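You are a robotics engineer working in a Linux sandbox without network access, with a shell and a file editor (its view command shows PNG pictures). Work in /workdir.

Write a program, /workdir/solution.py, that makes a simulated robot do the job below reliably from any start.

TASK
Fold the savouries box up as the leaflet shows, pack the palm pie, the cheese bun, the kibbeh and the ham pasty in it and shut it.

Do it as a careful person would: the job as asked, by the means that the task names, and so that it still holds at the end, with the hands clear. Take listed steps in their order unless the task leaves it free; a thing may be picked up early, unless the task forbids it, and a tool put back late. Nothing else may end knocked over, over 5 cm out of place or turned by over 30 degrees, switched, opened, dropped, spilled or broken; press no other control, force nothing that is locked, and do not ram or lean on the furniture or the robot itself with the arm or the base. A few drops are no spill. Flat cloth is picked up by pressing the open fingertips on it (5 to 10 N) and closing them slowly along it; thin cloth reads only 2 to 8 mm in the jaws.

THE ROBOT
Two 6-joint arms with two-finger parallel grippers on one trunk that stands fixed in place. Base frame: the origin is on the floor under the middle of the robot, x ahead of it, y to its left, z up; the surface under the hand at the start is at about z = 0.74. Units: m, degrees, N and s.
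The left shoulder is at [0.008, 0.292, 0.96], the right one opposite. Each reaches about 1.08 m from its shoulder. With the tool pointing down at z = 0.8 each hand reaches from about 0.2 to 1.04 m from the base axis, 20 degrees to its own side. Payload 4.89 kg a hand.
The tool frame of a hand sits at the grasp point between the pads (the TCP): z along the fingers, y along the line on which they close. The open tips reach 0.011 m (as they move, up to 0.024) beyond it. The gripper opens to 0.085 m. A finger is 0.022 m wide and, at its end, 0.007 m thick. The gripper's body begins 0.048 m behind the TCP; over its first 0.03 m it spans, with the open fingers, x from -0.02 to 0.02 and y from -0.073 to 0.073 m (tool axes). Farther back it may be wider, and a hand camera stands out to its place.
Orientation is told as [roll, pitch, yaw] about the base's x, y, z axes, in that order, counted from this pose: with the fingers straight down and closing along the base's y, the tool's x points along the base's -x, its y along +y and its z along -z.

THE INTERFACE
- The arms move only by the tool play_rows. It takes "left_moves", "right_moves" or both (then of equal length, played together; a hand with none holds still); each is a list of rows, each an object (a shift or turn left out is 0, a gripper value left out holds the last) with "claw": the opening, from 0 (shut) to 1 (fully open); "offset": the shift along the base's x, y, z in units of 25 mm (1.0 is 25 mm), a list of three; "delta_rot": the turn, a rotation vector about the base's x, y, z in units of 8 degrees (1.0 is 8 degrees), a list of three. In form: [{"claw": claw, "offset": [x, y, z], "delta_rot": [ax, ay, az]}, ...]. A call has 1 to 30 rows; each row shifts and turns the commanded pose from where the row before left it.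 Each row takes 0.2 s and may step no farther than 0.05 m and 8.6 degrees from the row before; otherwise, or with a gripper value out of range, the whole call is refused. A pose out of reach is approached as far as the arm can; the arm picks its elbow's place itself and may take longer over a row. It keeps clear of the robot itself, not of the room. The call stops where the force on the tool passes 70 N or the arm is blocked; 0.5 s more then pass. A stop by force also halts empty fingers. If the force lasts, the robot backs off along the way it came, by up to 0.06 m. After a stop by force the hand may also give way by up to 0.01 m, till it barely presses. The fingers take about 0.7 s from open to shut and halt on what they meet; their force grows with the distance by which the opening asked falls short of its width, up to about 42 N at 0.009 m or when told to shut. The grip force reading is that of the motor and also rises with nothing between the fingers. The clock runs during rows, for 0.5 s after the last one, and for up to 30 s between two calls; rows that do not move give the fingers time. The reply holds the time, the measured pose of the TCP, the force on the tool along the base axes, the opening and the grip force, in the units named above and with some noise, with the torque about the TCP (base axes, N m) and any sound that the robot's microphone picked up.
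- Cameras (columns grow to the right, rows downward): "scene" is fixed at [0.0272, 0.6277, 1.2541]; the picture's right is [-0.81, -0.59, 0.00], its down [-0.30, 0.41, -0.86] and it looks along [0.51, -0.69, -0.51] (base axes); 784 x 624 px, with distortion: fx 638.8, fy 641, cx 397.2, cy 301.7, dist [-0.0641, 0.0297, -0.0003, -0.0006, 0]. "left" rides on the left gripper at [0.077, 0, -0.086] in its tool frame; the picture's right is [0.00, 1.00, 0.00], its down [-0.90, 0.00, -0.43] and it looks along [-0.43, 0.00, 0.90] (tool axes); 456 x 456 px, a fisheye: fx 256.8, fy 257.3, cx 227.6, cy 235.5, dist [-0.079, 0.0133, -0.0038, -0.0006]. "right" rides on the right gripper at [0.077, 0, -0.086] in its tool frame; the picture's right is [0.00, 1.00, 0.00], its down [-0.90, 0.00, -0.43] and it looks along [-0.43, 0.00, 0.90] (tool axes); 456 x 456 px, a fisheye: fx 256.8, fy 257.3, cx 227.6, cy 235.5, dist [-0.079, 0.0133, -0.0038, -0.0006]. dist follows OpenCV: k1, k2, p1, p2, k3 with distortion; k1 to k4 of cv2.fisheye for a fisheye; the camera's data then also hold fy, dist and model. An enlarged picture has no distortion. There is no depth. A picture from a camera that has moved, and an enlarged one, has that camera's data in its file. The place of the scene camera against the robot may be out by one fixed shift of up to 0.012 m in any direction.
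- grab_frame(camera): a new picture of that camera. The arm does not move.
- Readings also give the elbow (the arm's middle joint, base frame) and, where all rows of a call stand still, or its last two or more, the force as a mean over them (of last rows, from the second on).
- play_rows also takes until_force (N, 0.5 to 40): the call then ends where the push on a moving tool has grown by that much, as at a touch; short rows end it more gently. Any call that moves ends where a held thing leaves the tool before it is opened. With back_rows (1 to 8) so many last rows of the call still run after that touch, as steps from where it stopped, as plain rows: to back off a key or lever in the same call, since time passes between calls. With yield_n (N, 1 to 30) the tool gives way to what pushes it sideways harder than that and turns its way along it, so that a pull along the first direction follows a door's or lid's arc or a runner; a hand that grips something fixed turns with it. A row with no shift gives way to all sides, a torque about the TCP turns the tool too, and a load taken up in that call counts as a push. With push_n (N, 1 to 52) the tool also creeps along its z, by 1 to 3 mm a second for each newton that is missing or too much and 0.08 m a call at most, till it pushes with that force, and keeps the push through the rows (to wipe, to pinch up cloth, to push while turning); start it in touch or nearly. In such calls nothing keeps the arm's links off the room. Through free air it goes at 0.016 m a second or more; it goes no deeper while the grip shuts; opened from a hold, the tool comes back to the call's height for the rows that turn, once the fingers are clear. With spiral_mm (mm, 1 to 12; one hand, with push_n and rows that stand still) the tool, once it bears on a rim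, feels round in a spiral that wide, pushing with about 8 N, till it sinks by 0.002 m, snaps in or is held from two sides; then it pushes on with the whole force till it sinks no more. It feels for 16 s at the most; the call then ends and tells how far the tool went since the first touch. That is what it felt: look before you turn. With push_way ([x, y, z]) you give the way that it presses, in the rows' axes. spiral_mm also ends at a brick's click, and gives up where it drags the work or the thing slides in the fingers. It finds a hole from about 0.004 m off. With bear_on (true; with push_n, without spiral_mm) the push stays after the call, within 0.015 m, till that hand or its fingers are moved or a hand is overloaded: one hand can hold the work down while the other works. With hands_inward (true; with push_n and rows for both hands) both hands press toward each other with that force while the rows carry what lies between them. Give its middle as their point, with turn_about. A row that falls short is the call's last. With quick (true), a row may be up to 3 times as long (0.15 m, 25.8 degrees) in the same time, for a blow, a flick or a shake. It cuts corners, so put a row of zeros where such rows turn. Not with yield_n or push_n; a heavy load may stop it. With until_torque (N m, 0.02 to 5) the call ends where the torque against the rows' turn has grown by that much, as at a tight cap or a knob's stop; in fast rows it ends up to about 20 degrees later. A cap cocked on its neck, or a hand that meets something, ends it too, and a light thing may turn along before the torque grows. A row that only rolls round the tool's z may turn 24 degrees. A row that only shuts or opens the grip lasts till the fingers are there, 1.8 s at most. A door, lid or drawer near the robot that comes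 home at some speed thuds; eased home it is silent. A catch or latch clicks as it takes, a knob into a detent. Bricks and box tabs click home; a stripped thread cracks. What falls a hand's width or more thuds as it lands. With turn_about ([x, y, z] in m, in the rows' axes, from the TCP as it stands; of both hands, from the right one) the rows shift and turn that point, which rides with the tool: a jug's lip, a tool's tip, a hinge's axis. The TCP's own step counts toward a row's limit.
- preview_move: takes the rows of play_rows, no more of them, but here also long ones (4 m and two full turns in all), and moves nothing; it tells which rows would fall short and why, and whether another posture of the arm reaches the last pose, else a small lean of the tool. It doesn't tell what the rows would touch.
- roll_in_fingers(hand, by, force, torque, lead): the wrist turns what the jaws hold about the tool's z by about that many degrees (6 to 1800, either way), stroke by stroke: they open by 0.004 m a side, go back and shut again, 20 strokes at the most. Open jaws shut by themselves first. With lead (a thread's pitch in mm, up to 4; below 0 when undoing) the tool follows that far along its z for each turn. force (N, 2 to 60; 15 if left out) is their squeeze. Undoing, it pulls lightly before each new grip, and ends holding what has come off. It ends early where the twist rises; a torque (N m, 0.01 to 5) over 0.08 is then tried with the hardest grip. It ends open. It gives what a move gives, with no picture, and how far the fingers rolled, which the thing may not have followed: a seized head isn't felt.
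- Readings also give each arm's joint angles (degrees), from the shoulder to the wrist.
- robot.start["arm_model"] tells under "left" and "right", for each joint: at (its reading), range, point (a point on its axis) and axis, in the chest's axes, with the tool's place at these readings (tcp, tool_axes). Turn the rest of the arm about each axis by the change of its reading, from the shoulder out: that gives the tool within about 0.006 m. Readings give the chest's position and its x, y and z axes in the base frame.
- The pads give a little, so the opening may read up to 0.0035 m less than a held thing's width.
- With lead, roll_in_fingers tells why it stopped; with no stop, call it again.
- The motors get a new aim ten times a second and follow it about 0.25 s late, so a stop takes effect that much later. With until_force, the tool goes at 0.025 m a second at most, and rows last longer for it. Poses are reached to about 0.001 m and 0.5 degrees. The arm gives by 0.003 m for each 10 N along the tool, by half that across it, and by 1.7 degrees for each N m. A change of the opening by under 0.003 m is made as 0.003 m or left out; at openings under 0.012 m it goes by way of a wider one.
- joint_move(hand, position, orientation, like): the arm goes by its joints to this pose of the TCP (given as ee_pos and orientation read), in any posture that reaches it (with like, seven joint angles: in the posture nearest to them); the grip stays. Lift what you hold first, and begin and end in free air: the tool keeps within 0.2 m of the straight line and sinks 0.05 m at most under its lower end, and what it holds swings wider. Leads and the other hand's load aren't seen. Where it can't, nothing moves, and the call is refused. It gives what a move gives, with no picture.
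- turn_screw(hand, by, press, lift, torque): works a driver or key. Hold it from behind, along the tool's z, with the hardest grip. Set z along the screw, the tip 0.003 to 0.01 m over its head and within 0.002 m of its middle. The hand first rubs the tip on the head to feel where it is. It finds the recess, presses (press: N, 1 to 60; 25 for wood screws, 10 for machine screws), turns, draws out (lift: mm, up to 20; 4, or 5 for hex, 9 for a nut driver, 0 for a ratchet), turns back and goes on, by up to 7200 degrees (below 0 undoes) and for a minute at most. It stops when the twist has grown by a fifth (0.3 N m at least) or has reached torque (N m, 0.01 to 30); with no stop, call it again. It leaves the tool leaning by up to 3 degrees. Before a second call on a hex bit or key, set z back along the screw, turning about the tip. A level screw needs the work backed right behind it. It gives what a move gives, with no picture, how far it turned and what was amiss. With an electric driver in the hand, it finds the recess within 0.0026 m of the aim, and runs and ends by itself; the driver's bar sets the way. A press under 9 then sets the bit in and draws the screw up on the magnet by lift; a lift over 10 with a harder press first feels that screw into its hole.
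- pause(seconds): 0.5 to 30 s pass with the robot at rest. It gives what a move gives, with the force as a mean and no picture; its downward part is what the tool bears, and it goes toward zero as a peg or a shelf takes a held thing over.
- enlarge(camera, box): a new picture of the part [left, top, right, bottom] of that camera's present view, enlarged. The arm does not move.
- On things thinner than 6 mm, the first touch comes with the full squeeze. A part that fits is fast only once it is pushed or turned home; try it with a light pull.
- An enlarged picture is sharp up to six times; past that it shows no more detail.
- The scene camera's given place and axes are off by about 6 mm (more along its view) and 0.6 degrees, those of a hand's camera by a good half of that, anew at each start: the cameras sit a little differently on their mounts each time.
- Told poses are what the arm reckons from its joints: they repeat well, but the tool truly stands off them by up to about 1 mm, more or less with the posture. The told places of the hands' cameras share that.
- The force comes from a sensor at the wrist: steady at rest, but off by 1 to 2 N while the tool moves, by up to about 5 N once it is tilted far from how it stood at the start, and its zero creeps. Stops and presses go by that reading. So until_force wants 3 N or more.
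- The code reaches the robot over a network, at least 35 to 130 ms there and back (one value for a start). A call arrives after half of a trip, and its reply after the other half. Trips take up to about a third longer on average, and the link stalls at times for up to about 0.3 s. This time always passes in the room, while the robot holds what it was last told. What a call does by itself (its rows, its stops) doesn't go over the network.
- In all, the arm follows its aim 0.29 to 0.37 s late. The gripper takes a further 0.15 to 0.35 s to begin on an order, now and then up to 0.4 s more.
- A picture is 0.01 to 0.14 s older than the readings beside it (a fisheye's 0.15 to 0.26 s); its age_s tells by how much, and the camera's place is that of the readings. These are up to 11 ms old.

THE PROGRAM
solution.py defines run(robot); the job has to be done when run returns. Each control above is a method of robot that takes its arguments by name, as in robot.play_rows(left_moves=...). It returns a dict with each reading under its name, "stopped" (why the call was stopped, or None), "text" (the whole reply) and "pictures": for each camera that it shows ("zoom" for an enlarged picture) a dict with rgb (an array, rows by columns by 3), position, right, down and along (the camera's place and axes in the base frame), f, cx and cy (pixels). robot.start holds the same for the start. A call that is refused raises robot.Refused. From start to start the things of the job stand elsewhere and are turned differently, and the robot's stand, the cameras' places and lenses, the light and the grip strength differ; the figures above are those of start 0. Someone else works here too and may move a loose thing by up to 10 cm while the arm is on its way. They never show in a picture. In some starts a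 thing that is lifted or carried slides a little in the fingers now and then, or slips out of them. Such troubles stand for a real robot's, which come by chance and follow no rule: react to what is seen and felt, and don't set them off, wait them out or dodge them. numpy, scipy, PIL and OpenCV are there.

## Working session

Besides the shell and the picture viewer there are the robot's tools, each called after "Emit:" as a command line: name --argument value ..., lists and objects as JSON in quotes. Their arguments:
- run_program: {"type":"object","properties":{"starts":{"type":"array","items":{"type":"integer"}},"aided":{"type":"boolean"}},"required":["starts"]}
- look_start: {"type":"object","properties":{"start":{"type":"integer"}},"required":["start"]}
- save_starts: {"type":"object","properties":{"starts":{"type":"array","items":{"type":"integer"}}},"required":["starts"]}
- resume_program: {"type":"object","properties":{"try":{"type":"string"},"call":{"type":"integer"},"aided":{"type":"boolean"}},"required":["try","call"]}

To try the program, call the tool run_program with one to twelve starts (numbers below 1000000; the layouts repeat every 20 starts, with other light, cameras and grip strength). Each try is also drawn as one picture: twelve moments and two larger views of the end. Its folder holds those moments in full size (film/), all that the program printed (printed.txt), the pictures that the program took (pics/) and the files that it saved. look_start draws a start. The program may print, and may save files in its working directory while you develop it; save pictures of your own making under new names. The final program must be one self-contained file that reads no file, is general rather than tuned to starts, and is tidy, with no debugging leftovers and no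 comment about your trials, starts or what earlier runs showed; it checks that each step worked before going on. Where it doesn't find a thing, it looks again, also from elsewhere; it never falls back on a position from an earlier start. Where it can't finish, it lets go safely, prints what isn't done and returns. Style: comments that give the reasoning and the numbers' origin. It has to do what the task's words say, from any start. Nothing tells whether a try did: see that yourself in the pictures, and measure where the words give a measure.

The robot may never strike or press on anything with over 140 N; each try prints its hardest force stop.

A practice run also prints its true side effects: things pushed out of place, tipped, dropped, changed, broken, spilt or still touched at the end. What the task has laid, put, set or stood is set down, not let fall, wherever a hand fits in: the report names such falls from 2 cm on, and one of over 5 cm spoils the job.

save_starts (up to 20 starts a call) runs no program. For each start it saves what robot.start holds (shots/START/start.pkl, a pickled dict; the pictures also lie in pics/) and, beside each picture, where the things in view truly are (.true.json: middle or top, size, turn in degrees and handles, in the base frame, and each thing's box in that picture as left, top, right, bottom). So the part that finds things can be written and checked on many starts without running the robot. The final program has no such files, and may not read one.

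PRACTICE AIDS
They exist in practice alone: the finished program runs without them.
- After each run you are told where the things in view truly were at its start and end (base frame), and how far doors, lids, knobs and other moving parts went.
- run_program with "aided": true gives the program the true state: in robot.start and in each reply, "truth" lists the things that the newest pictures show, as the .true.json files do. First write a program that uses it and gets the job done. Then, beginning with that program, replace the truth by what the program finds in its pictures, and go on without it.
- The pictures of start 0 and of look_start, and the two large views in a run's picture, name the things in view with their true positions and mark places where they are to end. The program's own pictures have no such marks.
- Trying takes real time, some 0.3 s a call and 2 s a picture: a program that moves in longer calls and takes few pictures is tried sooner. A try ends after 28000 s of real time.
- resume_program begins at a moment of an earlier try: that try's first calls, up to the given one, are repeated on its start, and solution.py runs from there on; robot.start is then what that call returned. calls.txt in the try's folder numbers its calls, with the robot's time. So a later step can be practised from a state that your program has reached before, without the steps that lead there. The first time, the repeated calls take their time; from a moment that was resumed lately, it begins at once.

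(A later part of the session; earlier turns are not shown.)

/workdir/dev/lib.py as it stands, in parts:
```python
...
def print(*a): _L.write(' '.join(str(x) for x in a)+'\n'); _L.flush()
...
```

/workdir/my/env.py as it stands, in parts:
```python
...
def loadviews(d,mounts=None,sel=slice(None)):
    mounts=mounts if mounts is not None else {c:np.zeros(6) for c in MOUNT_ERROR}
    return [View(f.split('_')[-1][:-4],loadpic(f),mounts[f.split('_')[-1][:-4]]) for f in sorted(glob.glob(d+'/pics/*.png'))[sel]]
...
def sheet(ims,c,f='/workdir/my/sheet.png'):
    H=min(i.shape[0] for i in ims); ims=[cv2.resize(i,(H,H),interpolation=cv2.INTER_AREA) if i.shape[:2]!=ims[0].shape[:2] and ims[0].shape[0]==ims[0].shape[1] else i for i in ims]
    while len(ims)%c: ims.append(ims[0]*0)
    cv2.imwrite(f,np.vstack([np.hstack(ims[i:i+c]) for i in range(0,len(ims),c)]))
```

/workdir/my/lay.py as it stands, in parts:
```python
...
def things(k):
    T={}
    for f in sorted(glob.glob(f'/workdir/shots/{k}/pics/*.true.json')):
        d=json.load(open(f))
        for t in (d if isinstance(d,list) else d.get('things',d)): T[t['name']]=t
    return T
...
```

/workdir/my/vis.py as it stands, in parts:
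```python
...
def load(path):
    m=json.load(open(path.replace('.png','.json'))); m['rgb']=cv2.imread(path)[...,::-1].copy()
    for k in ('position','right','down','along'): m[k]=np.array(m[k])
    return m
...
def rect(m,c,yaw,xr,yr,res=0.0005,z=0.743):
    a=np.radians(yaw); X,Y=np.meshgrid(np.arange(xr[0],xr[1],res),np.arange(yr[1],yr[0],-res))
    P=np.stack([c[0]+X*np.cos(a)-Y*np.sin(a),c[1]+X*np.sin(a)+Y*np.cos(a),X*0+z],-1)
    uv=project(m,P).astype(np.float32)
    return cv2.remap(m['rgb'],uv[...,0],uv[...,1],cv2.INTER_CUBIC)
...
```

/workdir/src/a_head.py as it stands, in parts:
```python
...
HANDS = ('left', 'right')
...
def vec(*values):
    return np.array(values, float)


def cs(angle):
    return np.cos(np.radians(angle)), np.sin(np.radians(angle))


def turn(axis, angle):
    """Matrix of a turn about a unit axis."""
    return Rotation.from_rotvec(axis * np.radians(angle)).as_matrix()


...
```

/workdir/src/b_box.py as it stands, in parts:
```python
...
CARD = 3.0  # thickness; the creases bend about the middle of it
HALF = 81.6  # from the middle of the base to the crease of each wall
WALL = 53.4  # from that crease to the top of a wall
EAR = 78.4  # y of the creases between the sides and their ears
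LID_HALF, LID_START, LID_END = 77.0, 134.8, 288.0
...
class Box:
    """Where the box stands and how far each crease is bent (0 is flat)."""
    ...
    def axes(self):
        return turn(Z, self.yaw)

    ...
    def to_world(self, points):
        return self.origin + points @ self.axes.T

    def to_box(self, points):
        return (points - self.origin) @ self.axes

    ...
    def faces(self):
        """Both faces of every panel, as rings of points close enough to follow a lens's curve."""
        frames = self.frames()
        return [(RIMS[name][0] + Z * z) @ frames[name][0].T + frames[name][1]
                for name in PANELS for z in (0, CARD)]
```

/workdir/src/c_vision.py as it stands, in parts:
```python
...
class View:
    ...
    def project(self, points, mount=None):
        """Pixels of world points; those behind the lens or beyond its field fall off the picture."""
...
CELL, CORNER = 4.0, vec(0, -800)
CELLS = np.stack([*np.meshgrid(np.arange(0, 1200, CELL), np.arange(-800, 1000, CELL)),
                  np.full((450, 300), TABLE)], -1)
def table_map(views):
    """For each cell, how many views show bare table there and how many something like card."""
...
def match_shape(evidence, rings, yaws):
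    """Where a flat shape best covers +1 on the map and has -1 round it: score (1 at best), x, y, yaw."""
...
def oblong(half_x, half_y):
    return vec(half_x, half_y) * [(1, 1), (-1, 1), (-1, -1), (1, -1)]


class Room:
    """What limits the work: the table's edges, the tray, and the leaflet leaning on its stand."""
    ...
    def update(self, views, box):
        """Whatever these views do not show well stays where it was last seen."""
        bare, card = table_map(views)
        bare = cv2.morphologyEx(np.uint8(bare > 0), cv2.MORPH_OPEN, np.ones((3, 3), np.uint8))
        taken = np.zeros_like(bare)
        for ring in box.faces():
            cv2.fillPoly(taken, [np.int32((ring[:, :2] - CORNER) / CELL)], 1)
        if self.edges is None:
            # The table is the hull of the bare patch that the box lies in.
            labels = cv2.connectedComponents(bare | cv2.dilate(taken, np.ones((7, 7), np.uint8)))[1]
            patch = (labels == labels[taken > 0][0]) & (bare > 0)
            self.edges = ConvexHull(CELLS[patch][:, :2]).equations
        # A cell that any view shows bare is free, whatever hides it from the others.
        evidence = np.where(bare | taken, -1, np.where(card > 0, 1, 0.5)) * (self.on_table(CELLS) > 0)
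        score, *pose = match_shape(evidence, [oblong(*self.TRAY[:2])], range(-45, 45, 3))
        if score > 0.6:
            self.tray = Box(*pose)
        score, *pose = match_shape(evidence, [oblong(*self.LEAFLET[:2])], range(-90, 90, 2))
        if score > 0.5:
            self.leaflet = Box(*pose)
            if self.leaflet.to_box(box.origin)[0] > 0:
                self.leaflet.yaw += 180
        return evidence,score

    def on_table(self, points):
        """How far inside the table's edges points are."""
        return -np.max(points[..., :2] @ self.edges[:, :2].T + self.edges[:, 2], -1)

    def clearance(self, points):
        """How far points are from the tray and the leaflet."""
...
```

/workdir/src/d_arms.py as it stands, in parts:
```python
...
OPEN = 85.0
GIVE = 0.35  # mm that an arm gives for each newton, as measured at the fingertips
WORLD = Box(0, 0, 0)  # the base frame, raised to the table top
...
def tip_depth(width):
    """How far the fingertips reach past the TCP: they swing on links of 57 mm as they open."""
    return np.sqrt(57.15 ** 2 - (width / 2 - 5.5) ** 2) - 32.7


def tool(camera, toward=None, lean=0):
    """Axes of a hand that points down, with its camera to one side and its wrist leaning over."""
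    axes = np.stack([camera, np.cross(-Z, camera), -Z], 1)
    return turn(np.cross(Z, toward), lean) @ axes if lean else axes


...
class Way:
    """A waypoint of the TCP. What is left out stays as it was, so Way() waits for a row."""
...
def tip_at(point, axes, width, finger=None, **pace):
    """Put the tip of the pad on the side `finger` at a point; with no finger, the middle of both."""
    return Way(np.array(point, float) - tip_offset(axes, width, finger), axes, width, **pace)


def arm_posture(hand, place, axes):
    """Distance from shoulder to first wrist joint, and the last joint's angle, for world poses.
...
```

View /workdir/my/sheet.png

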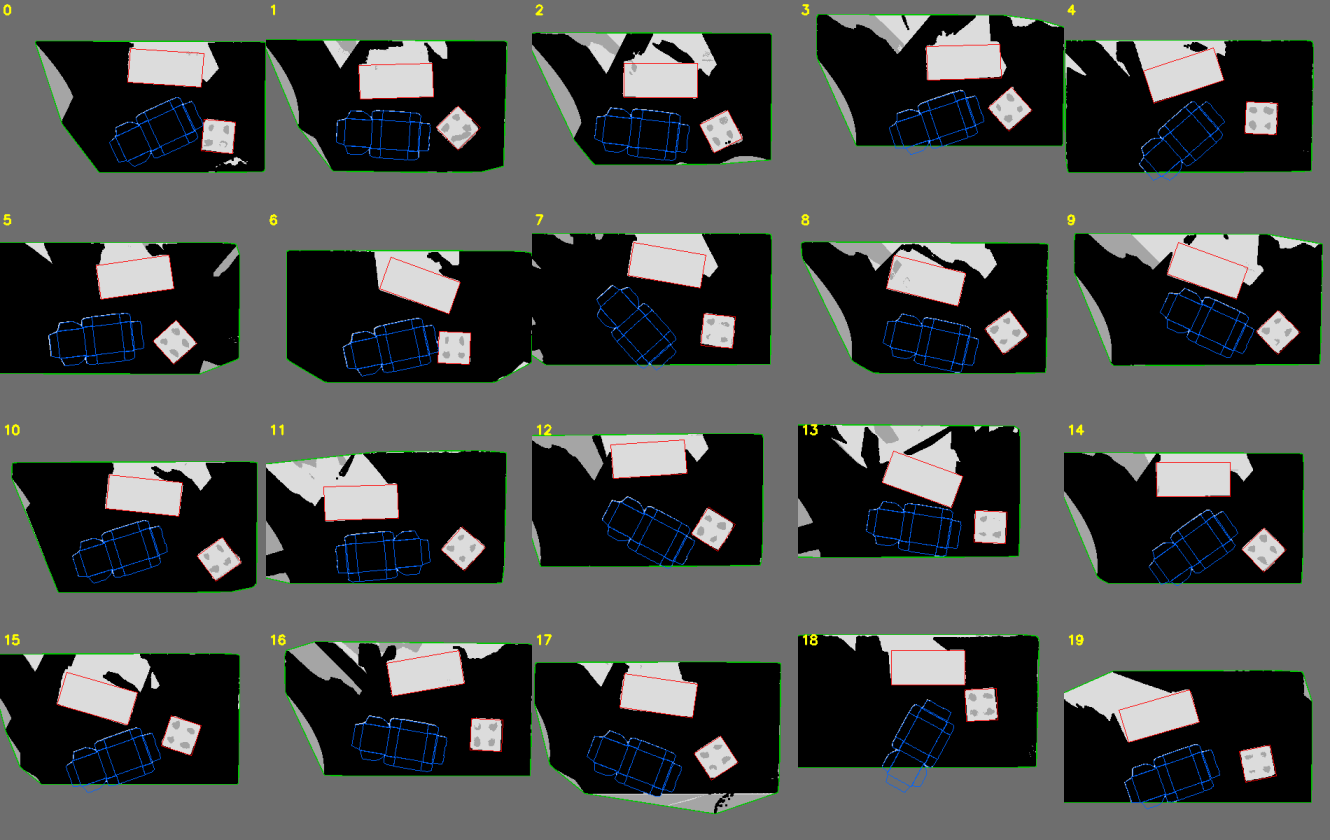

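```bash
cd /workdir
python3 - <<'E'
s=open('src/c_vision.py').read()
a=s.index("        bare, card = table_map(views)\n        bare = cv2.morph"); b=s.index("    def on_table")
s=s[:a]+'''        taken = np.zeros(CELLS.shape[:2], np.uint8)
        for ring in box.faces():
            cv2.fillPoly(taken, [np.int32((ring[:, :2] - CORNER) / CELL)], 1)
        if self.edges is None:
            # The table is the hull of the bare patch round the box, as the hands see it from above.
            bare = np.uint8(table_map([v for v in views if v.camera in HANDS])[0] > 0)
            bare = cv2.morphologyEx(bare, cv2.MORPH_OPEN, np.ones((3, 3), np.uint8))
            labels = cv2.connectedComponents(bare | cv2.dilate(taken, np.ones((7, 7), np.uint8)))[1]
            self.edges = ConvexHull(CELLS[(labels == labels[taken > 0][0]) & (bare > 0)][:, :2]).equations
        # A cell that any view shows bare is free, whatever hides it from the others.
        bare, card = table_map(views)
        evidence = np.where(bare + taken > 0, -1, np.sign(card)) * (self.on_table(CELLS) > 0)
        score, *pose = match_shape(evidence, [oblong(*self.TRAY[:2])], range(-45, 45, 3))
        if score > 0.6:
            self.tray = Box(*pose)
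        score, *pose = match_shape(evidence, [oblong(*self.LEAFLET[:2])], range(-90, 90, 2))
        if score > 0.45:
            self.leaflet = Box(*pose)
            if self.leaflet.to_box(box.origin)[0] > 0:
                self.leaflet.yaw += 180
        return evidence,score

'''+s[b:]
open('src/c_vision.py','w').write(s)
E
cat > src/e_paths.py <<'E'
# ----------------------------------------------------------------------------------------------
# The fingers' paths for each fold, in the box frame.
#
# The card is light, so one hand presses it to the table while the other folds. A crease gives at
# about 0.18 N m and springs back to about 0.62 * (the angle it was bent to - 15), so each is bent
# well past where it has to stay. The front hand works from the -y end, the back hand from +y.
# ----------------------------------------------------------------------------------------------

RISE = Way(above=125)  # with the TCP this high the fingertips pass over the walls


@dataclass(frozen=True)
class Hold:
    """Shut fingers pressed on the card at x = 0, with the wrist leaning out of the other's way."""
    y: float
    end: int  # -1 for the front hand, 1 for the back hand
    lean: float
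    press: float = 42

    def path(self):
        def at(z, **pace):
            return tip_at((0, self.y, CARD + z), tool(Y * self.end, Y * self.end, self.lean), 0, **pace)
        return [RISE, at(110), at(15), at(5), at(-self.press * GIVE, step=7)]


@dataclass
class Lever:
    """A panel that lies flat, to be raised by the pad of the outer finger.

    No finger gets under card on a table. The pad is pressed against the panel's edge instead, hard
    enough for friction to carry the edge up. The crease then stays bent a little, and there is
    room to push from beneath.
    """
    name: object
    crease: np.ndarray
    out: np.ndarray
    length: float
    camera: np.ndarray
    width: float = 47  # keeps the other finger, which the lean lifts, off the card

    def pad(self, r, z, **pace):
        """The pad's tip `r` outside the crease and `z` above the table."""
        return tip_at(self.crease + self.out * r + Z * z, tool(self.camera, self.out, 6), self.width,
                      self.out, **pace)

    def hover(self):
        return self.pad(self.length + 8, 130)

    def press_edge(self, depth):
        edge = self.length
        return [RISE, self.hover(), self.pad(edge + 8, 12), self.pad(edge + 8, 4),
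                self.pad(edge + 7, -0.7, rows=2), self.pad(edge - depth, -0.7, step=5)]

    def lift(self, top, squeeze, z):
        """Carry the edge round the crease, aiming `squeeze` inside its circle and a little ahead."""
        return [self.pad((self.length - squeeze - min(1.5, a / 6)) * cs(a)[0],
                         z + (self.length - squeeze * 0.8) * cs(a)[1] + min(1.5, a * 0.35))
                for a in np.arange(0, top + 0.1, 2.5)]

    def get_under(self, top):
        edge = self.length
        return [self.pad(edge * cs(top)[0] + 8, edge * cs(top)[1] + 1, rows=2),
                self.pad(edge + 5, edge * cs(top)[1] * 0.6), self.pad(edge + 5, 2.5, rows=2), self.pad(edge, 2.5)]

    def bend(self, angle, raised=0, **pace):
        """Where the pad holds the panel at an angle: first under its edge, then tip on its back."""
        c, s = cs(angle)
        if angle < 84:
            below, lead = np.interp(angle, (10, 84), (7, 10)), np.interp(angle, (10, 45, 75), (4, 3, 0))
            r, z = self.length * c + 1.5 * s - lead - 0.1 * below, 1.5 + self.length * s - below
        else:
            r, z = (self.length - 9) * c + 1.5 * s, 1.5 + (self.length - 9) * s - 1.5 * c
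        return self.pad(r, z + raised, **pace)

    def push_over(self, peak):
        return [self.bend(a) for a in (*range(10, 45, 5), *range(45, peak - 3, 9), peak)]

    def push_again(self, rest, peak, dwell):
        """Bend a panel that stands at `rest` once more, and hold it there: the crease creeps."""
        first = int(np.clip(rest - 25, 10, 70))
        return [RISE, self.bend(first, 100), self.bend(first, 20), self.bend(first, step=10),
                *[self.bend(a) for a in range(first + 8, peak - 6, 9)], self.bend(peak, rows=3), Way(rows=dwell)]

    def let_back(self, peak):
        return [*[self.bend(a) for a in np.arange(peak - 15, 0.62 * peak - 35, -15)], Way(by=Z * 30), RISE]

    def outline(self, peak):
        return self.press_edge(8) + self.push_over(peak)


def side_lever(sx, end=1):
    return Lever(('side', sx), vec(HALF * sx, 35 * end, 0), X * sx, WALL, Y * end)


def wing_lever(sx):
    return Lever(('wing', sx), vec(LID_HALF * sx, 240, 0), X * sx, 46, Y)


FLAP_LEVER = Lever('flap', vec(0, LID_END, 0), Y, 45.4, -X)
INNER_LEVER = Lever('inner wall', vec(0, -138, 0), -Y, 56, X)
FRONT_LEVER = Lever('front wall', vec(0, -HALF, 0), -Y, 112.4, X)
LID_LEVER = Lever('lid', vec(0, HALF, 0), Y, 207.9, -X, OPEN)


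def ear_path(sx, sy):
    """Sweep an ear in with the back of the inner finger, then pinch it flat against its side."""
    def at(inward, along, width, z=20, lean=8, **pace):
        leaning = turn(np.cross(Z, X * sx), lean) @ vec(-inward * sx, along * sy, z)
        return tip_at(vec(HALF * sx, EAR * sy, 1.5) + leaning, tool(Y * sy, X * sx, lean), width, -X * sx, **pace)

    # It starts upright and nearly shut, which keeps the wrist close to the box.
    return [RISE, at(-38, 36, 14, 110, 0), at(-38, 36, 14, 34, 0), at(-38, 36, 14, 24, 0), at(-20, 35, 30, 22, 0, step=6),
            at(10, 32, 50, step=6), at(22, 20, 50, step=10), at(24, 0, 50, step=10), at(24, -24, 50, step=10),
            Way(rows=2), at(10.5, -26, 12, rows=4), Way(rows=4),
            at(24, -24, 50, rows=4), at(24, -24, 50, 70, step=20), RISE]


def front_chain(wall, top, inner, r=52.5):
    """(Outward, up) from the front crease to a point `r` along the inner wall, at these bends."""
    return vec(0, 1.5) + 53 * vec(*cs(wall)) + 6.9 * vec(*cs(wall + top)) + r * vec(*cs(wall + top + inner))


def raise_front_path():
    """Push the lifted inner wall round till the front wall, which follows it, stands up."""
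    def at(wall, rest, below, push):
        c, s = cs(wall + rest)
        if wall + rest < 90:
            r, z = front_chain(wall, 0.4 * rest, 0.6 * rest) - vec(0.1, 1) * below
        else:
            r, z = front_chain(wall, 0.4 * rest, 0.6 * rest, 52.5 - below)
        return FRONT_LEVER.pad(r + 1.5 * s - 0.4 * push + 1, z - 1.5 * c)

    pad, edge = FRONT_LEVER.pad, FRONT_LEVER.length + 1
    return [pad(106, 40, rows=2), pad(edge + 3, 24), pad(edge + 5, 2.5, rows=2), pad(edge, 2.5),
            *[at(0, a, np.interp(a, (10, 50), (7, 13)), np.interp(a, (10, 50), (10, 4))) for a in range(10, 56, 5)],
            Way(rows=2), *[at(a, 55 - 0.1 * a, 13, 3) for a in range(4, 21, 4)],
            *[at(a, 55 - 0.2 * a, 13, 3) for a in range(25, 46, 5)],
            *[at(a, 55 - 0.25 * a, 13 + 0.2 * (a - 45), 2) for a in range(52, 95, 7)]]


def crease_top_path():
    """Lean the front wall in on the ears and push just above its top, to break the upper crease."""
    def at(wall, top, inner, r, push=0, **pace):
        behind = vec(*cs(wall + top + inner + 90)) * (1.5 - 0.4 * push)
        return FRONT_LEVER.pad(*(front_chain(wall, top, inner, r) - behind), **pace)

    return [at(75, 3, 25, 30, step=10), at(75, 3, 25, 10, step=10), at(85, 5, 25, 9), at(95, 6, 28, 9),
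            at(103, 8, 30, 9, 3), at(109, 12, 34, 9, 8), Way(rows=3),
            at(109, 22, 36, 10, 10), at(109, 32, 36, 12, 10), at(109, 42, 36, 14, 9), Way(rows=3),
            at(109, 52, 34, 16, 8), at(109, 62, 32, 18, 7), at(109, 70, 30, 20, 6), Way(rows=6),
            at(100, 55, 25, 20), at(85, 45, 20, 20), at(70, 35, 18, 20), at(55, 25, 15, 20), at(40, 25, 15, 20),
            Way(by=Z * 70), Way(above=150)]


def nudge_path(sx):
    """Push a side in again: the ears and the front wall have spread it."""
    def at(x, z, **pace):
        return tip_at((x * sx, -30, z), tool(-Y), 0, **pace)
    return [RISE, at(130, 115), at(130, 38), at(97, 38, step=12), Way(rows=3), at(125, 38, step=12), at(125, 115)]


def brace_path():
    """Stand both sides upright by pressing down on the bevels of the two back ears at once."""
    def at(angle, dz, **pace):
        c, s = cs(angle)
        x, z = HALF + 47.2 * c - 48 * s, 1.5 + 47.2 * s + 48 * c
        return tip_at((0, EAR, z + dz), tool(Y), min(OPEN, 2 * (x - 7)), **pace)

    return [RISE, at(73, 50), at(73, 8), at(73, 0, step=4), *[at(a, -2) for a in range(75, 88, 3)],
            at(90, -3), at(92, -10, rows=3), Way(rows=2)]


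def roll_path():
    """Take the front wall between the fingers and close them, rolling the inner wall down inside."""
    def at(r, z, lean, width, finger=-Y, **pace):
        return tip_at((0, -HALF - r, z), tool(X, -Y, lean), width, finger, **pace)

    def span(wall, top, inner, down, r, **pace):
        # The outer tip on the front wall, `down` from its top; the inner tip on the inner wall.
        outer = vec(0, 1.5) + (53 - down) * vec(*cs(wall)) + 1.5 * vec(*cs(wall - 90))
        gap = front_chain(wall, top, inner, r) + 1.5 * vec(*cs(wall + top + inner - 90)) - outer
        return at(*outer, np.degrees(np.arctan2(gap[1], -gap[0])), np.hypot(*gap), **pace)

    def pinch(y, z, lean):
        # The inner tip at (y, z) from the front crease, the outer pad on the wall's top edge.
        return at(-y, z, -lean, (y + 1.5) * cs(lean)[0] + (54.5 - z) * cs(lean)[1], Y, rows=2)

    return [Way(above=150), at(85, 120, 35, 38), at(75, 40, 35, 38), at(50, 43, 35, 38, step=8),
            span(70, 45, 25, 2, 30, step=6), span(80, 58, 25, 6, 30, rows=2), span(87, 75, 25, 10, 30, rows=2),
            Way(rows=3), span(90, 90, 20, 14, 31, rows=2), span(90, 90, 32, 19, 32, rows=2),
            pinch(31.3, 32.2, 2), pinch(26.7, 28, 7), pinch(22.2, 25.2, 10), Way(rows=3),
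            pinch(19.5, 25.3, 8.5), pinch(16.8, 25.5, 7), pinch(14.7, 26, 5), pinch(12.7, 26.3, 3.5), Way(rows=4),
            pinch(10, 26.8, 1.5), pinch(8, 27, 0), Way(rows=5), at(-3.3, 27, 0, 2, None, rows=4), Way(rows=2)]


def seat_way(z, x=-55, y=-77, **pace):
    """Shut fingers on the top of the front wall, beside the hand that pinches it."""
    return tip_at((x, y, z), tool(-X, -X, 30), 0, **pace)


def seat_path():
    return [seat_way(140, -110, 40), seat_way(120, -90), seat_way(68), seat_way(56, step=4), seat_way(50, step=3)]


def lid_way(angle, squeeze=0, z=0):
    """The pad on the lid's far edge while lid and back wall turn as one."""
    c, s = cs(angle)
    radius = LID_LEVER.length - squeeze * np.interp(angle, (15, 40), (1, 0))
    return LID_LEVER.pad(radius * c + 1.5 * s, z + radius * s - np.interp(angle, (10, 30, 90), (0, 3, 12)))


def lid_edge_path():
    """Come down beyond the raised flap, then slide in under it to the lid's far edge."""
    pad, edge = LID_LEVER.pad, LID_LEVER.length
    return [RISE, pad(edge + 42, 110), pad(edge + 42, 20), pad(edge + 42, 4, step=8), pad(edge + 10, 4, step=8),
            pad(edge + 8, -0.5, rows=2), pad(edge - 5, -0.5, step=5)]


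def back_wall_path():
    """Get behind the half-raised lid, run down its back and push the back wall itself upright."""
    def at(y, z, lean=0, **pace):
        return tip_at((0, y + 11, z), tool(Y, Y, lean), 40, **pace)

    return [Way(above=170), at(310, 170), at(325, 40), at(275, 45, step=10),
            *[at(HALF + 203 * cs(a)[0], 203 * cs(a)[1] - 25) for a in range(30, 79, 6)],
            at(122, 140, 15, step=10), at(124, 90, 22, step=10), at(128, 25, 22, step=10),
            at(100, 25, 22, step=6), at(88, 32, 18, step=4), at(81, 38, 15, step=3), Way(rows=12),
            at(95, 35, 18, step=5), at(170, 50, 18, step=12), at(240, 70, 10, step=15), at(260, 170)]


def front_way(y, z, lean, **pace):
    """The front hand, wide open, with the sides of its fingertips toward the box."""
    c, s = cs(lean)
    return tip_at((0, y - 11 * c, z - 11 * s), tool(-Y, -Y, lean), 70, **pace)


def straddle_way(lid, back=1, z=40, **pace):
    """The back hand astride the rear corner: one tip on the back wall, the other on the lid."""
    c, s = cs(lid)
    lean = 90 - lid + np.degrees(np.arcsin((1.5 * (1 - c) + (54.7 - z) * s) / OPEN))
    return tip_at((0, HALF + 1.5 + back, z), tool(-X, Y, lean), OPEN, Y, **pace)


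def straddle_path():
    return [straddle_way(48, 170, 120), straddle_way(48, 150), straddle_way(48, 100, step=12),
            straddle_way(48, 30, step=8), straddle_way(48, step=6)]


def pinch_side_way(sx, end, z, width, x=88, **pace):
    return tip_at((x * sx, -10, z), tool(Y * end), width, **pace)


E
cat > src/f_plan.py <<'E'
# ----------------------------------------------------------------------------------------------
# Planning: where the box has to stand for the hands to reach round it and touch nothing else.
# ----------------------------------------------------------------------------------------------

def hands_for(yaw):
    """Which hand works from which end (-1 front, 1 back): each from the end nearer to it."""
    return {-1: 'right', 1: 'left'} if cs(yaw)[0] > 0 else {-1: 'left', 1: 'right'}


def hand_corners(way):
    """The outermost points of a hand: fingers, knuckles, their flare, the body and the camera."""
    half, tip = way.width / 2, tip_depth(way.width)
    corners = [(x, y * side, z) for side in (-1, 1) for x, y, z in (
        (11, half + 14, tip - 3), (-11, half + 14, tip - 3), (0, half + 32, tip - 44),
        (14, 63 + 0.3 * half, -72), (-14, 63 + 0.3 * half, -72),
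        (100, 15, -86), (-55, 15, -85), (40, 40, -200), (-40, 40, -200))]
    return way.place + np.array(corners) @ way.axes.T


def thinned(rows, cell):
    return rows[np.unique(np.round(rows / cell), axis=0, return_index=True)[1]]


@dataclass
class Needs:
    """What a step needs: each end's hand must pass its waypoints, and some points need table."""
    ways: dict
    flat: float = 333  # y up to which the card lies flat
    borne: tuple = (-HALF, HALF)  # between these y the card has to lie on the table

    def margin(self, room, poses):
        """For box poses (x, y, yaw), the mm to spare at the tightest spot."""
        return np.concatenate([self.margin_at(room, poses[poses[:, 2] == yaw, :2], yaw)
                               for yaw in dict.fromkeys(poses[:, 2])])

    def margin_at(self, room, places, yaw):
        frame = Box(0, 0, yaw)
        shifts = np.pad(places, ((0, 0), (0, 1)))[:, None]
        borne = [(x, y, 0) for x in (-70, 70) for y in self.borne]
        margin = room.on_table(frame.to_world(np.array(borne)) + shifts).min(1) + 10
        points = [p for ring in WORLD.faces()[::2] for p in WORLD.to_box(ring)[::3] if p[1] < self.flat]
        for end, ways in self.ways.items():
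            ways = [way for way in ways if way.place is not None]
            tcp = frame.to_world(np.array([way.place for way in ways])) + shifts
            stretch, twist = arm_posture(hands_for(yaw)[end], tcp, frame.axes @ [way.axes for way in ways])
            # The wrist meets the shoulder under 160, the arm is straight at 817, the last joint
            # stops at 175, and the arms' shelf ends about 200 ahead of the base.
            spare = [stretch - 160, (805 - stretch) / 2, (173 - abs(twist)) * 3, tcp[..., 0] - 230]
            margin = np.minimum(margin, np.min(spare, (0, 2)))
            points += [p for way in ways for p in hand_corners(way)]
        near = margin > -10
        points = frame.to_world(thinned(np.array(points), 14))
        margin[near] = np.minimum(margin[near], room.clearance(points + shifts[near]).min(1, initial=999))
        return margin


E
cat > my/t5.py <<'E'
exec(open('/workdir/my/env.py').read())
RO=pickle.load(open('my/rooms.pkl','rb'))
def first(sx,end): return Needs({end:side_lever(sx,end).outline(150),-end:Hold(-45*end,-end,22).path()})
hF,hB,hL,hM=Hold(-45,-1,22),Hold(40,1,30),Hold(165,-1,22),Hold(0,-1,15,35)
S={'sides':Needs({-1:hF.path(),1:side_lever(1).outline(150)+side_lever(-1).outline(150)}),
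'bears':Needs({-1:hF.path(),1:ear_path(1,1)+ear_path(-1,1)}),
'fears':Needs({1:hB.path(),-1:ear_path(1,-1)+ear_path(-1,-1)}),
'front':Needs({1:hB.path(),-1:INNER_LEVER.press_edge(8)+raise_front_path()+crease_top_path()+nudge_path(1)+nudge_path(-1)}),
'roll':Needs({1:brace_path()+seat_path(),-1:roll_path()}),
'wing-':Needs({-1:hL.path(),1:wing_lever(-1).outline(165)},borne=(-HALF,260)),
'wing+':Needs({-1:hL.path(),1:wing_lever(1).outline(165)},borne=(-HALF,260)),
'flap':Needs({-1:hL.path(),1:FLAP_LEVER.outline(100)},borne=(-HALF,280)),
'lid':Needs({-1:hM.path(),1:lid_edge_path()+[lid_way(a) for a in range(0,79,13)]+back_wall_path()}),
'shut':Needs({-1:[front_way(-92,110,30),front_way(-110,45,30),front_way(-70,53,0)],1:straddle_path()+[straddle_way(86)]})}
for k in range(20):
    b,e,t,l=RO[k]; r=Room(); r.edges=e; r.tray=Box(*t); r.leaflet=Box(*l); t0=time.time()
    now=np.array([b]); y0=0 if cs(b[2])[0]>0 else 180
    G=np.array([(x,y,y0+a) for a in range(-45,46,5) for x in range(330,720,10) for y in range(-150,500,15)],float)
    M={n:s.margin(r,G) for n,s in S.items()}
    def best(ns): m=np.min([M[n] for n in ns],0); i=m.argmax(); return f'{m[i]:.0f}@({G[i,0]:.0f},{G[i,1]:.0f},{G[i,2]:.0f})'
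    N=list(S)
    print(k,np.int32(b),'1st',*[int(first(sx,en).margin(r,now)[0]) for en in (1,-1) for sx in (-1,1)],'| now',*[int(s.margin(r,now)[0]) for s in S.values()],'| all',best(N),'A',best(N[:5]),'B',best(N[5:]),f'{time.time()-t0:.0f}s')
E
python3 my/t4.py >/dev/null; python3 my/t5.py
```

```text
0 [469 -33  24] 1st 8 8 8 8 | now 8 8 8 -20 -20 8 8 0 8 -33 | all 61@(500,90,-15) A 61@(500,90,-15) B 79@(470,120,-20) 7s
1 [426 181  -3] 1st 7 7 7 7 | now 7 -21 7 7 -24 -44 7 7 7 7 | all 0@(470,165,-5) A 13@(470,180,5) B 24@(450,255,-10) 6s
2 [428 223  -6] 1st -21 56 64 55 | now -21 -31 59 51 -51 -20 50 50 64 42 | all 4@(480,180,-5) A 10@(480,195,5) B 34@(460,240,-10) 7s
3 [516  64  18] 1st 36 36 36 36 | now 36 36 36 -20 -10 13 13 7 36 36 | all 61@(510,90,-15) A 61@(510,90,-15) B 73@(510,105,-10) 6s
4 [435 197  41] 1st 63 63 13 13 | now 63 21 -13 -20 -19 -122 -27 -110 -117 -119 | all 11@(410,75,-20) A 25@(460,150,0) B 39@(360,90,-35) 7s
5 [463 300   6] 1st -16 42 42 0 | now -16 -31 18 6 -47 -29 12 12 42 42 | all 9@(530,240,5) A 10@(530,225,10) B 35@(390,270,-25) 7s
6 [425 138  11] 1st 1 1 1 1 | now 1 1 1 -6 -8 -101 1 1 1 1 | all 28@(520,195,-30) A 28@(520,195,-30) B 57@(400,195,-35) 7s
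7 [480 281 -47] 1st 40 69 26 69 | now 40 33 45 30 -48 10 10 10 48 69 | all 31@(530,195,-30) A 41@(550,210,-25) B 49@(470,195,-45) 7s
8 [427  94 -12] 1st 65 69 69 69 | now 65 37 49 64 20 7 69 69 69 67 | all 42@(450,75,-15) A 45@(460,90,-10) B 66@(430,165,-25) 7s
9 [528  41 -24] 1st 15 15 15 15 | now 15 15 15 15 15 15 15 15 15 15 | all 58@(520,105,-20) A 58@(520,105,-20) B 80@(480,105,-25) 7s
10 [462 169  17] 1st 46 46 46 37 | now 46 19 44 9 -19 -87 46 25 27 35 | all 41@(440,60,-15) A 50@(450,60,-15) B 52@(410,210,-25) 7s
11 [ 418  319 -174] 1st 6 64 59 -72 | now 6 25 -78 -29 -62 58 75 18 26 41 | all 8@(450,210,155) A 30@(430,195,150) B 60@(420,345,175) 8s
12 [528 195 -27] 1st 17 17 17 17 | now 17 17 17 17 17 17 17 17 17 17 | all 25@(530,210,-30) A 41@(570,225,-40) B 36@(480,225,-10) 6s
13 [571 190  -9] 1st 15 15 15 7 | now 15 15 14 15 15 15 15 15 15 15 | all 36@(540,180,-20) A 39@(550,225,-25) B 42@(540,165,-15) 5s
14 [504 126  35] 1st 41 41 41 26 | now 41 41 25 -20 -20 -28 41 -46 -26 -78 | all 42@(520,165,-5) A 47@(540,165,-10) B 67@(430,165,-25) 8s
15 [473 208  19] 1st 20 20 20 17 | now 20 6 20 3 -15 -89 15 8 20 20 | all 9@(500,210,0) A 15@(490,210,5) B 45@(460,210,-15) 7s
16 [541  90  -9] 1st 103 90 103 61 | now 90 103 81 68 38 73 73 73 103 79 | all 71@(520,75,-20) A 78@(540,90,-20) B 78@(530,90,-5) 6s
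17 [414 271 -20] 1st -55 62 58 59 | now -55 -20 25 52 -77 29 29 29 62 62 | all 20@(530,225,0) A 20@(530,225,0) B 55@(420,210,-35) 8s
18 [593 204  61] 1st 16 16 65 -39 | now 16 16 -36 -27 -21 -69 -69 -87 -27 -114 | all 45@(530,165,-5) A 53@(570,165,-40) B 54@(540,150,0) 5s
19 [380 236  19] 1st -30 81 -17 -17 | now -30 -93 -32 -32 -2 -91 11 -40 -49 -28 | all 8@(700,-75,45) A 16@(470,180,5) B 28@(350,105,-35) 8s
```

```bash
cd /workdir && cat > my/pack.py <<'E'
import numpy as np,cv2
from scipy.optimize import minimize
A=np.radians(np.arange(0,360,5)); D=np.stack([np.cos(A),np.sin(A)],1)
def ell(a,b,p=2):
    t=np.linspace(0,2*np.pi,32,endpoint=False); c,s=np.cos(t),np.sin(t); return np.stack([a*np.sign(c)*abs(c)**(2/p),b*np.sign(s)*abs(s)**(2/p)],1)
S=[ell(27,27),ell(22.5,22.5),ell(31,16.5,1.8),ell(31,18.5,2.4)]; W=[53,45,33,37]
def T(P,q): c,s=np.cos(q[2]/30),np.sin(q[2]/30); return P@np.array([[c,s],[-s,c]])+q[:2]
def gap(P,Q): return ((Q@D.T).min(0)-(P@D.T).max(0)).max()
def fing(w,s): h=w/2+3; return np.array([(11,h),(-11,h),(11,h+7),(-11,h+7),(8,h+14),(-8,h+14)])*(1,s)
def cons(v):
    q=v[:12].reshape(4,3); I=[T(S[i],q[i]) for i in range(4)]; c=[]
    for i in range(4):
        c+=[68-I[i][:,0].max(),68+I[i][:,0].min(),70-I[i][:,1].max(),68+I[i][:,1].min()]
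        for s in (1,-1):
            F=T(fing(W[i],s),q[i]); K=T(np.array([(12,W[i]/2+25),(-12,W[i]/2+25)])*(1,s),q[i])
            for G,e in ((F,0),(K,3)): c+=[79+e-abs(G[:,0]).max(),73+e-abs(G[:,1]).max()]
            c+=[gap(F,I[j]) for j in range(i)]
        c+=[gap(I[i],I[j]) for j in range(i)]
    return np.array(c)-v[12]
rng=np.random.default_rng(0); R=[]
for it in range(120):
    v=np.r_[(rng.uniform(-1,1,(4,3))*[40,40,47]).ravel(),-20]
    r=minimize(lambda v:-v[12],v,constraints={'type':'ineq','fun':cons},method='SLSQP',options={'maxiter':80})
    R.append((cons(np.r_[r.x[:12],0]).min(),r.x))
R.sort(key=lambda r:-r[0]); ims=[]
for m,v in R[:6]:
    q=v[:12].reshape(4,3); print(round(m,1),[(round(a),round(b),round((np.degrees(c/30)+90)%180-90)) for a,b,c in q])
    im=np.full((340,340,3),255,np.uint8); px=lambda P:np.int32(P*(2,-2)+170); cv2.polylines(im,[px(np.array([(80,77),(-80,77),(-80,-73),(80,-73)]))],True,(0,0,0))
    for i,col in enumerate([(0,128,255),(0,200,200),(30,30,120),(255,0,0)]):
        cv2.polylines(im,[px(T(S[i],q[i]))],True,col,2); cv2.polylines(im,[cv2.convexHull(px(T(fing(W[i],s),q[i]))) for s in (1,-1)],True,col)
    ims.append(im)
cv2.imwrite('my/sheet.png',np.vstack([np.hstack(ims[:3]),np.hstack(ims[3:])]))
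E
timeout 550 python3 my/pack.py; python3 - <<'E'
import cv2,glob,numpy as np
F=sorted(glob.glob('/workdir/runs/042_start13/pics/*right.png')); print(F)
cv2.imwrite('/workdir/my/rect.png',np.hstack([cv2.imread(f) for f in (F[2],F[3],F[5],F[6])]))
E
```

```text
9.2 [(27, -23, 47), (25, 36, 90), (-33, -32, 52), (-32, 30, 51)]
9.2 [(-27, -23, 47), (-25, 36, 90), (33, -32, -52), (32, 30, -51)]
9.1 [(22, -32, 62), (-36, -21, -35), (-31, 34, -57), (31, 30, -51)]
9.1 [(-22, -32, -62), (36, -21, 35), (31, 34, 57), (-25, 32, -55)]
9.1 [(-27, 23, 48), (-25, -35, -64), (33, 32, 52), (32, -30, 50)]
9.0 [(21, -32, 85), (-36, -20, -34), (-29, 34, -57), (29, 32, 55)]
['/workdir/runs/042_start13/pics/000_right.png', '/workdir/runs/042_start13/pics/002_right.png', '/workdir/runs/042_start13/pics/004_right.png', '/workdir/runs/042_start13/pics/026_right.png', '/workdir/runs/042_start13/pics/052_right.png', '/workdir/runs/042_start13/pics/073_right.png', '/workdir/runs/042_start13/pics/098_right.png']
```

View /workdir/my/sheet.png

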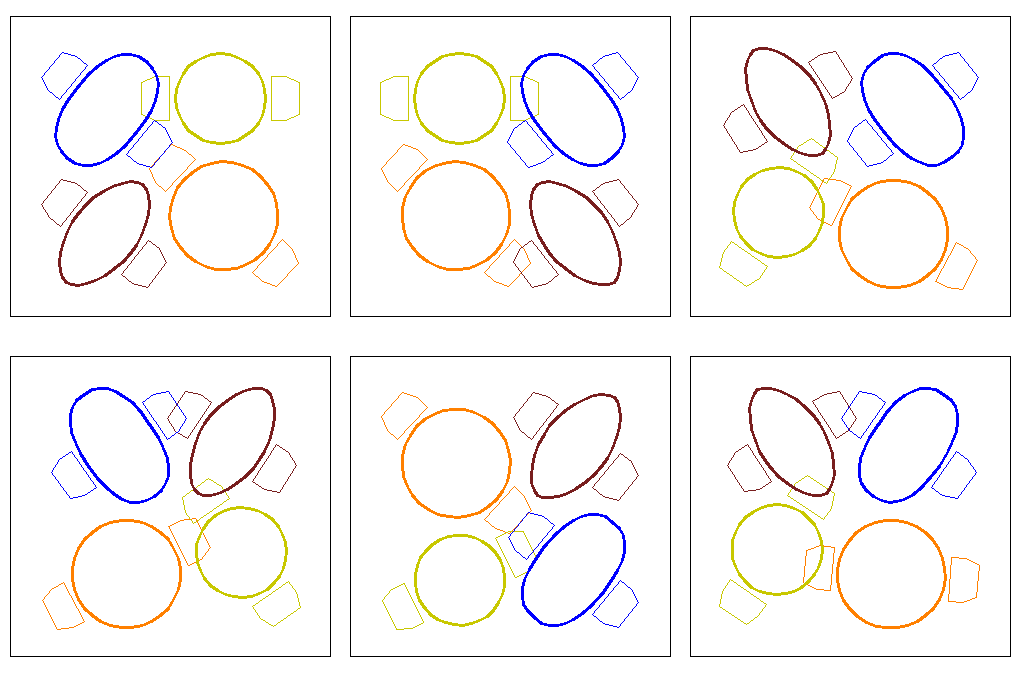

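View /workdir/my/rect.png

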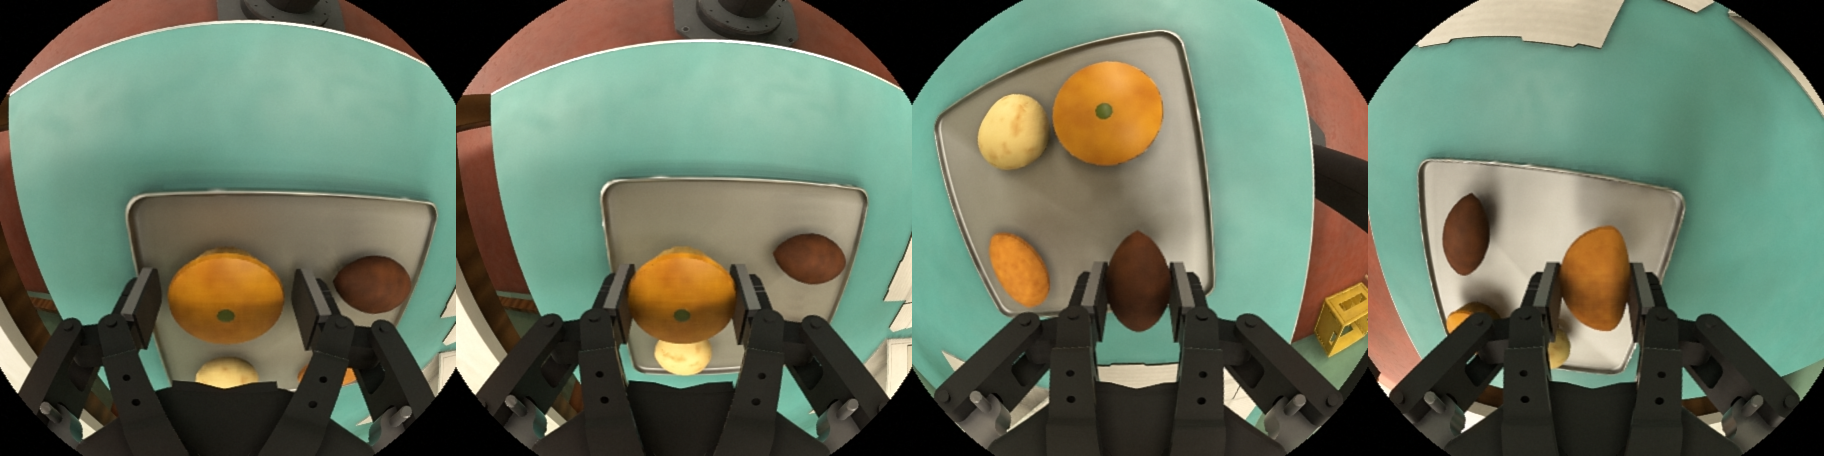

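```bash
cd /workdir
cat > my/t6.py <<'E'
exec(open('/workdir/my/env.py').read())
np.set_printoptions(precision=2)
S={}
for k in range(20):
    T=things(k)
    for v in loadviews(f'shots/{k}'):
        if v.camera!='right': continue
        for n,c,r in [(n,vec(*T[n]['centre'])*1000,r) for n,r in (('palm pie',19),('cheese bun',15),('kibbeh',10),('ham pasty',11))]+[('tray',np.mean([vec(*T[n]['centre'])*1000 for n in ('palm pie','kibbeh','cheese bun','ham pasty')],0)-Z*13,14)]:
            px=v.project(c+np.array([(r*f*cs(a)[0],r*f*cs(a)[1],0) for a in range(0,360,30) for f in (.5,1)]))[None]
            if np.hypot(*(px[0].mean(0)-228))<200 and px[0,:,1].max()<270: S.setdefault(n,[]).append(np.stack([v.at(i,px)[0] for i in (v.teal,v.blue,v.light)],1))
for n,s in S.items(): s=np.vstack(s); print(n,len(s),*np.percentile(s,[1,10,50,90,99],axis=0).T)
E
python3 my/t6.py
```

```text
palm pie 360 [-1.65 -1.56 -1.38 -1.   -0.82] [-1.19 -1.1  -0.91 -0.53 -0.41] [0.59 0.89 1.02 1.18 1.29]
cheese bun 360 [-0.77 -0.65 -0.57 -0.32 -0.18] [-0.46 -0.42 -0.38 -0.33 -0.27] [0.93 1.2  1.41 1.54 1.62]
kibbeh 384 [-1.22 -1.15 -1.06 -0.98 -0.7 ] [-0.36 -0.32 -0.27 -0.24 -0.19] [0.29 0.38 0.49 0.55 0.6 ]
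ham pasty 336 [-1.54 -1.48 -1.42 -1.34 -1.08] [-0.83 -0.79 -0.76 -0.71 -0.48] [0.66 0.82 0.95 1.03 1.08]
tray 384 [-0.08 -0.05  0.05  0.08  0.13] [-0.06 -0.04  0.02  0.04  0.05] [0.89 1.   1.33 1.79 1.83]
```

```bash
cd /workdir && cut -c1-150 runs/031_start13/log.txt | grep -v '!' | head -20; echo; cut -c1-170 runs/030_start13/log.txt | grep -v '!' | head -34;  echo; cut -c1-150 runs/040_start13/log.txt | grep -v '!'; grep -l "ear rest" runs/*/log.txt | tail -1 | xargs grep -E "rest|peak" | cut -c1-140
```

```text
#1 162s start (0.3 -78.0 26.3) F(-0.7 -0.2 0.3) w9 FW=90 IW=116 LBE=90 LFE=90 LS=92 RBE=91 RFE=90 RS=91 WT=64 
#2 164s slide (0.5 -78.1 25.9) F(-1.8 -2.3 10.9) w9  
24.4
#3 166s slide (0.5 -78.0 25.9) F(-4.4 -5.2 23.3) w9  
24.7
#4 169s unbraced (0.5 -78.0 25.9) F(-4.1 -5.3 23.9) w9  
#5 174s p1 (-55.4 -77.0 63.3) F(-4.0 3.5 21.4) w0 IW=114 WT=66 
#6 175s p2 (-55.2 -76.9 61.9) F(-4.8 4.1 32.1) w0 IW=100 WT=81 
#7 178s loose (0.7 -78.3 23.6) F(-1.1 0.4 0.7) w11 IW=91 WT=89 
#8 179s p3 (-54.7 -77.3 60.8) F(-6.6 3.9 43.7) w0 IW=86 WT=95 
#9 182s off (-109.9 -40.6 139.6) F(0.7 0.4 0.5) w0  
#10 186s open (0.3 -78.3 113.0) F(-0.7 -0.2 -0.3) w70  
#13 188s end  

#2 150s r1 (1.2 -84.8 47.6) F(0.8 -2.0 4.9) w39 FW=90 IW=40 LBE=90 LFE=90 LS=92 RBE=91 RFE=90 RS=92 WT=53 
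#4 154s r2 (0.6 -58.7 27.0) F(0.3 1.7 4.2) w28 IW=84 WT=68 
1.6
#5 157s r3 (0.3 -68.3 26.1) F(-0.7 2.1 2.1) w16 IW=104 WT=64 
2.0
#6 160s r4 (-0.5 -73.1 25.9) F(0.3 1.9 0.4) w10 IW=114 
2.3
#7 162s r5 (-0.5 -83.3 26.2) F(-0.7 -0.2 0.3) w9 IW=116 
25.5
#8 165s r6 (-0.6 -84.8 26.8) F(-0.6 1.8 1.4) w14 IW=111 RBE=90 WT=60 | box (-0.4 -1.6 -0.3) 
#9 168s r7 (-1.0 -116.6 89.6) F(-0.6 0.1 0.5) w70 FW=63 IW=67 WT=36 | box (-0.3 -1.5 -0.4) 
#12 169s end  | box (-0.3 -1.5 -0.4) 

#2 284s lid c (-0.2 125.9 195.0) F(-0.6 1.1 0.6) w85 BW=46 FW=90 IW=86 LBE=90 LLW=100 LS=91 lid=41 LF=50 RBE=91 RLW=100 RS=91 WT=93 
#3 288s lid rest (0.5 299.9 186.3) F(0.1 0.6 -0.8) w84 BW=14 lid=15 LF=49 
#5 294s A (0.7 134.3 172.6) F(0.4 1.1 -0.4) w40 BW=51 lid=37 
#6 299s B (0.9 139.6 23.5) F(0.8 1.2 -0.9) w40 BW=39 lid=49 
#7 304s C (0.7 93.4 35.4) F(0.0 4.3 -3.4) w40 BW=90 lid=20 LF=46 
#8 309s D (1.0 271.3 168.8) F(-0.3 0.2 -0.3) w40 BW=41 lid=26 
#10 310s free  
#11 313s hold (0.1 -93.3 37.0) F(-1.0 -1.2 1.7) w70  
#14 322s s0 (1.5 113.0 39.1) F(0.4 1.7 -3.4) w85 BW=85 lid=37 
#15 324s s1 (1.5 83.7 39.1) F(0.2 1.8 -3.2) w85 BW=90 lid=48 tilt 1
#16 326s 58 (1.5 84.2 38.7) F(0.3 1.7 -2.3) w85 lid=57 
#17 328s 66 (1.9 84.6 39.0) F(0.6 0.4 -0.6) w85 lid=65 
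#18 330s F out (-0.9 -115.2 85.4) F(-0.7 -0.0 0.0) w70  
#19 334s tuck (-0.1 -81.0 55.8) F(-0.2 -2.9 5.5) w70 BW=89 lid=67 LF=100 
#21 337s 77 (1.3 84.3 39.7) F(1.3 1.7 1.3) w85 lid=76 LF=103 
#22 338s rear off (1.0 88.2 39.3) F(1.9 1.4 1.5) w85 BW=87 lid=79 LF=99 
#23 341s F off (-0.4 -100.6 108.2) F(-0.5 -0.5 0.4) w70 LF=93 RBE=90 | box (0.3 -3.4 -0.2) 
#24 343s 86 (1.6 88.4 38.6) F(0.5 0.4 0.9) w85 lid=88 LF=90 | box (0.7 -4.3 0.0) 
#25 346s F press (0.1 -55.9 60.1) F(0.1 -0.8 2.0) w70 lid=92 LF=88 | box (0.6 -4.8 -0.3) 
#26 348s B off (0.0 -55.8 59.9) F(-0.2 -0.3 1.1) w70  | box (0.6 -4.8 -0.3) 
#27 349s F press (-0.2 -55.8 57.1) F(-0.1 0.1 2.5) w70  | box (0.6 -4.8 -0.3) 
#28 351s F off (-0.7 -116.1 162.9) F(-0.5 0.1 1.3) w70  | box (0.6 -4.8 -0.3) 
#29 357s 5 s (-0.7 -115.9 162.9) F(-0.5 -0.2 1.4) w70  | box (0.6 -4.8 -0.3) 
#31 357s end (1.4 117.1 145.0) F(0.3 0.1 -1.4) w85  | box (0.6 -4.8 -0.3) 
#6 19s LS peak (-42.5 35.3 26.3) F(-9.3 -0.8 19.3) w49 LBE=-26 LFE=-26 LS=147 | box (1.3 -0.2 -0.6) 
#7 21s LS rest LBE=-12 LFE=-12 LS=75 | box (1.3 -0.2 -0.6) 
#10 34s RS peak (45.0 35.2 29.6) F(4.5 -2.1 13.0) w48 LBE=-12 LFE=-12 LS=74 RBE=-13 RFE=-13 RS=142 | box (-1.3 -0.0 0.6) 
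#11 36s RS rest LBE=-12 LFE=-12 LS=74 RBE=-3 RFE=-3 RS=72 | box (-1.3 -0.0 0.6) 
#15 45s ear rest LFE=-12 LS=74 RBE=93 RFE=-3 RS=64 
#18 54s ear rest LBE=91 LFE=-12 LS=70 RBE=92 RFE=-3 RS=64 
#25 71s ear rest LBE=90 LFE=91 LS=66 RBE=92 RFE=-3 RS=64 
#28 80s ear rest LBE=90 LFE=90 LS=66 RBE=92 RFE=91 RS=64 
```

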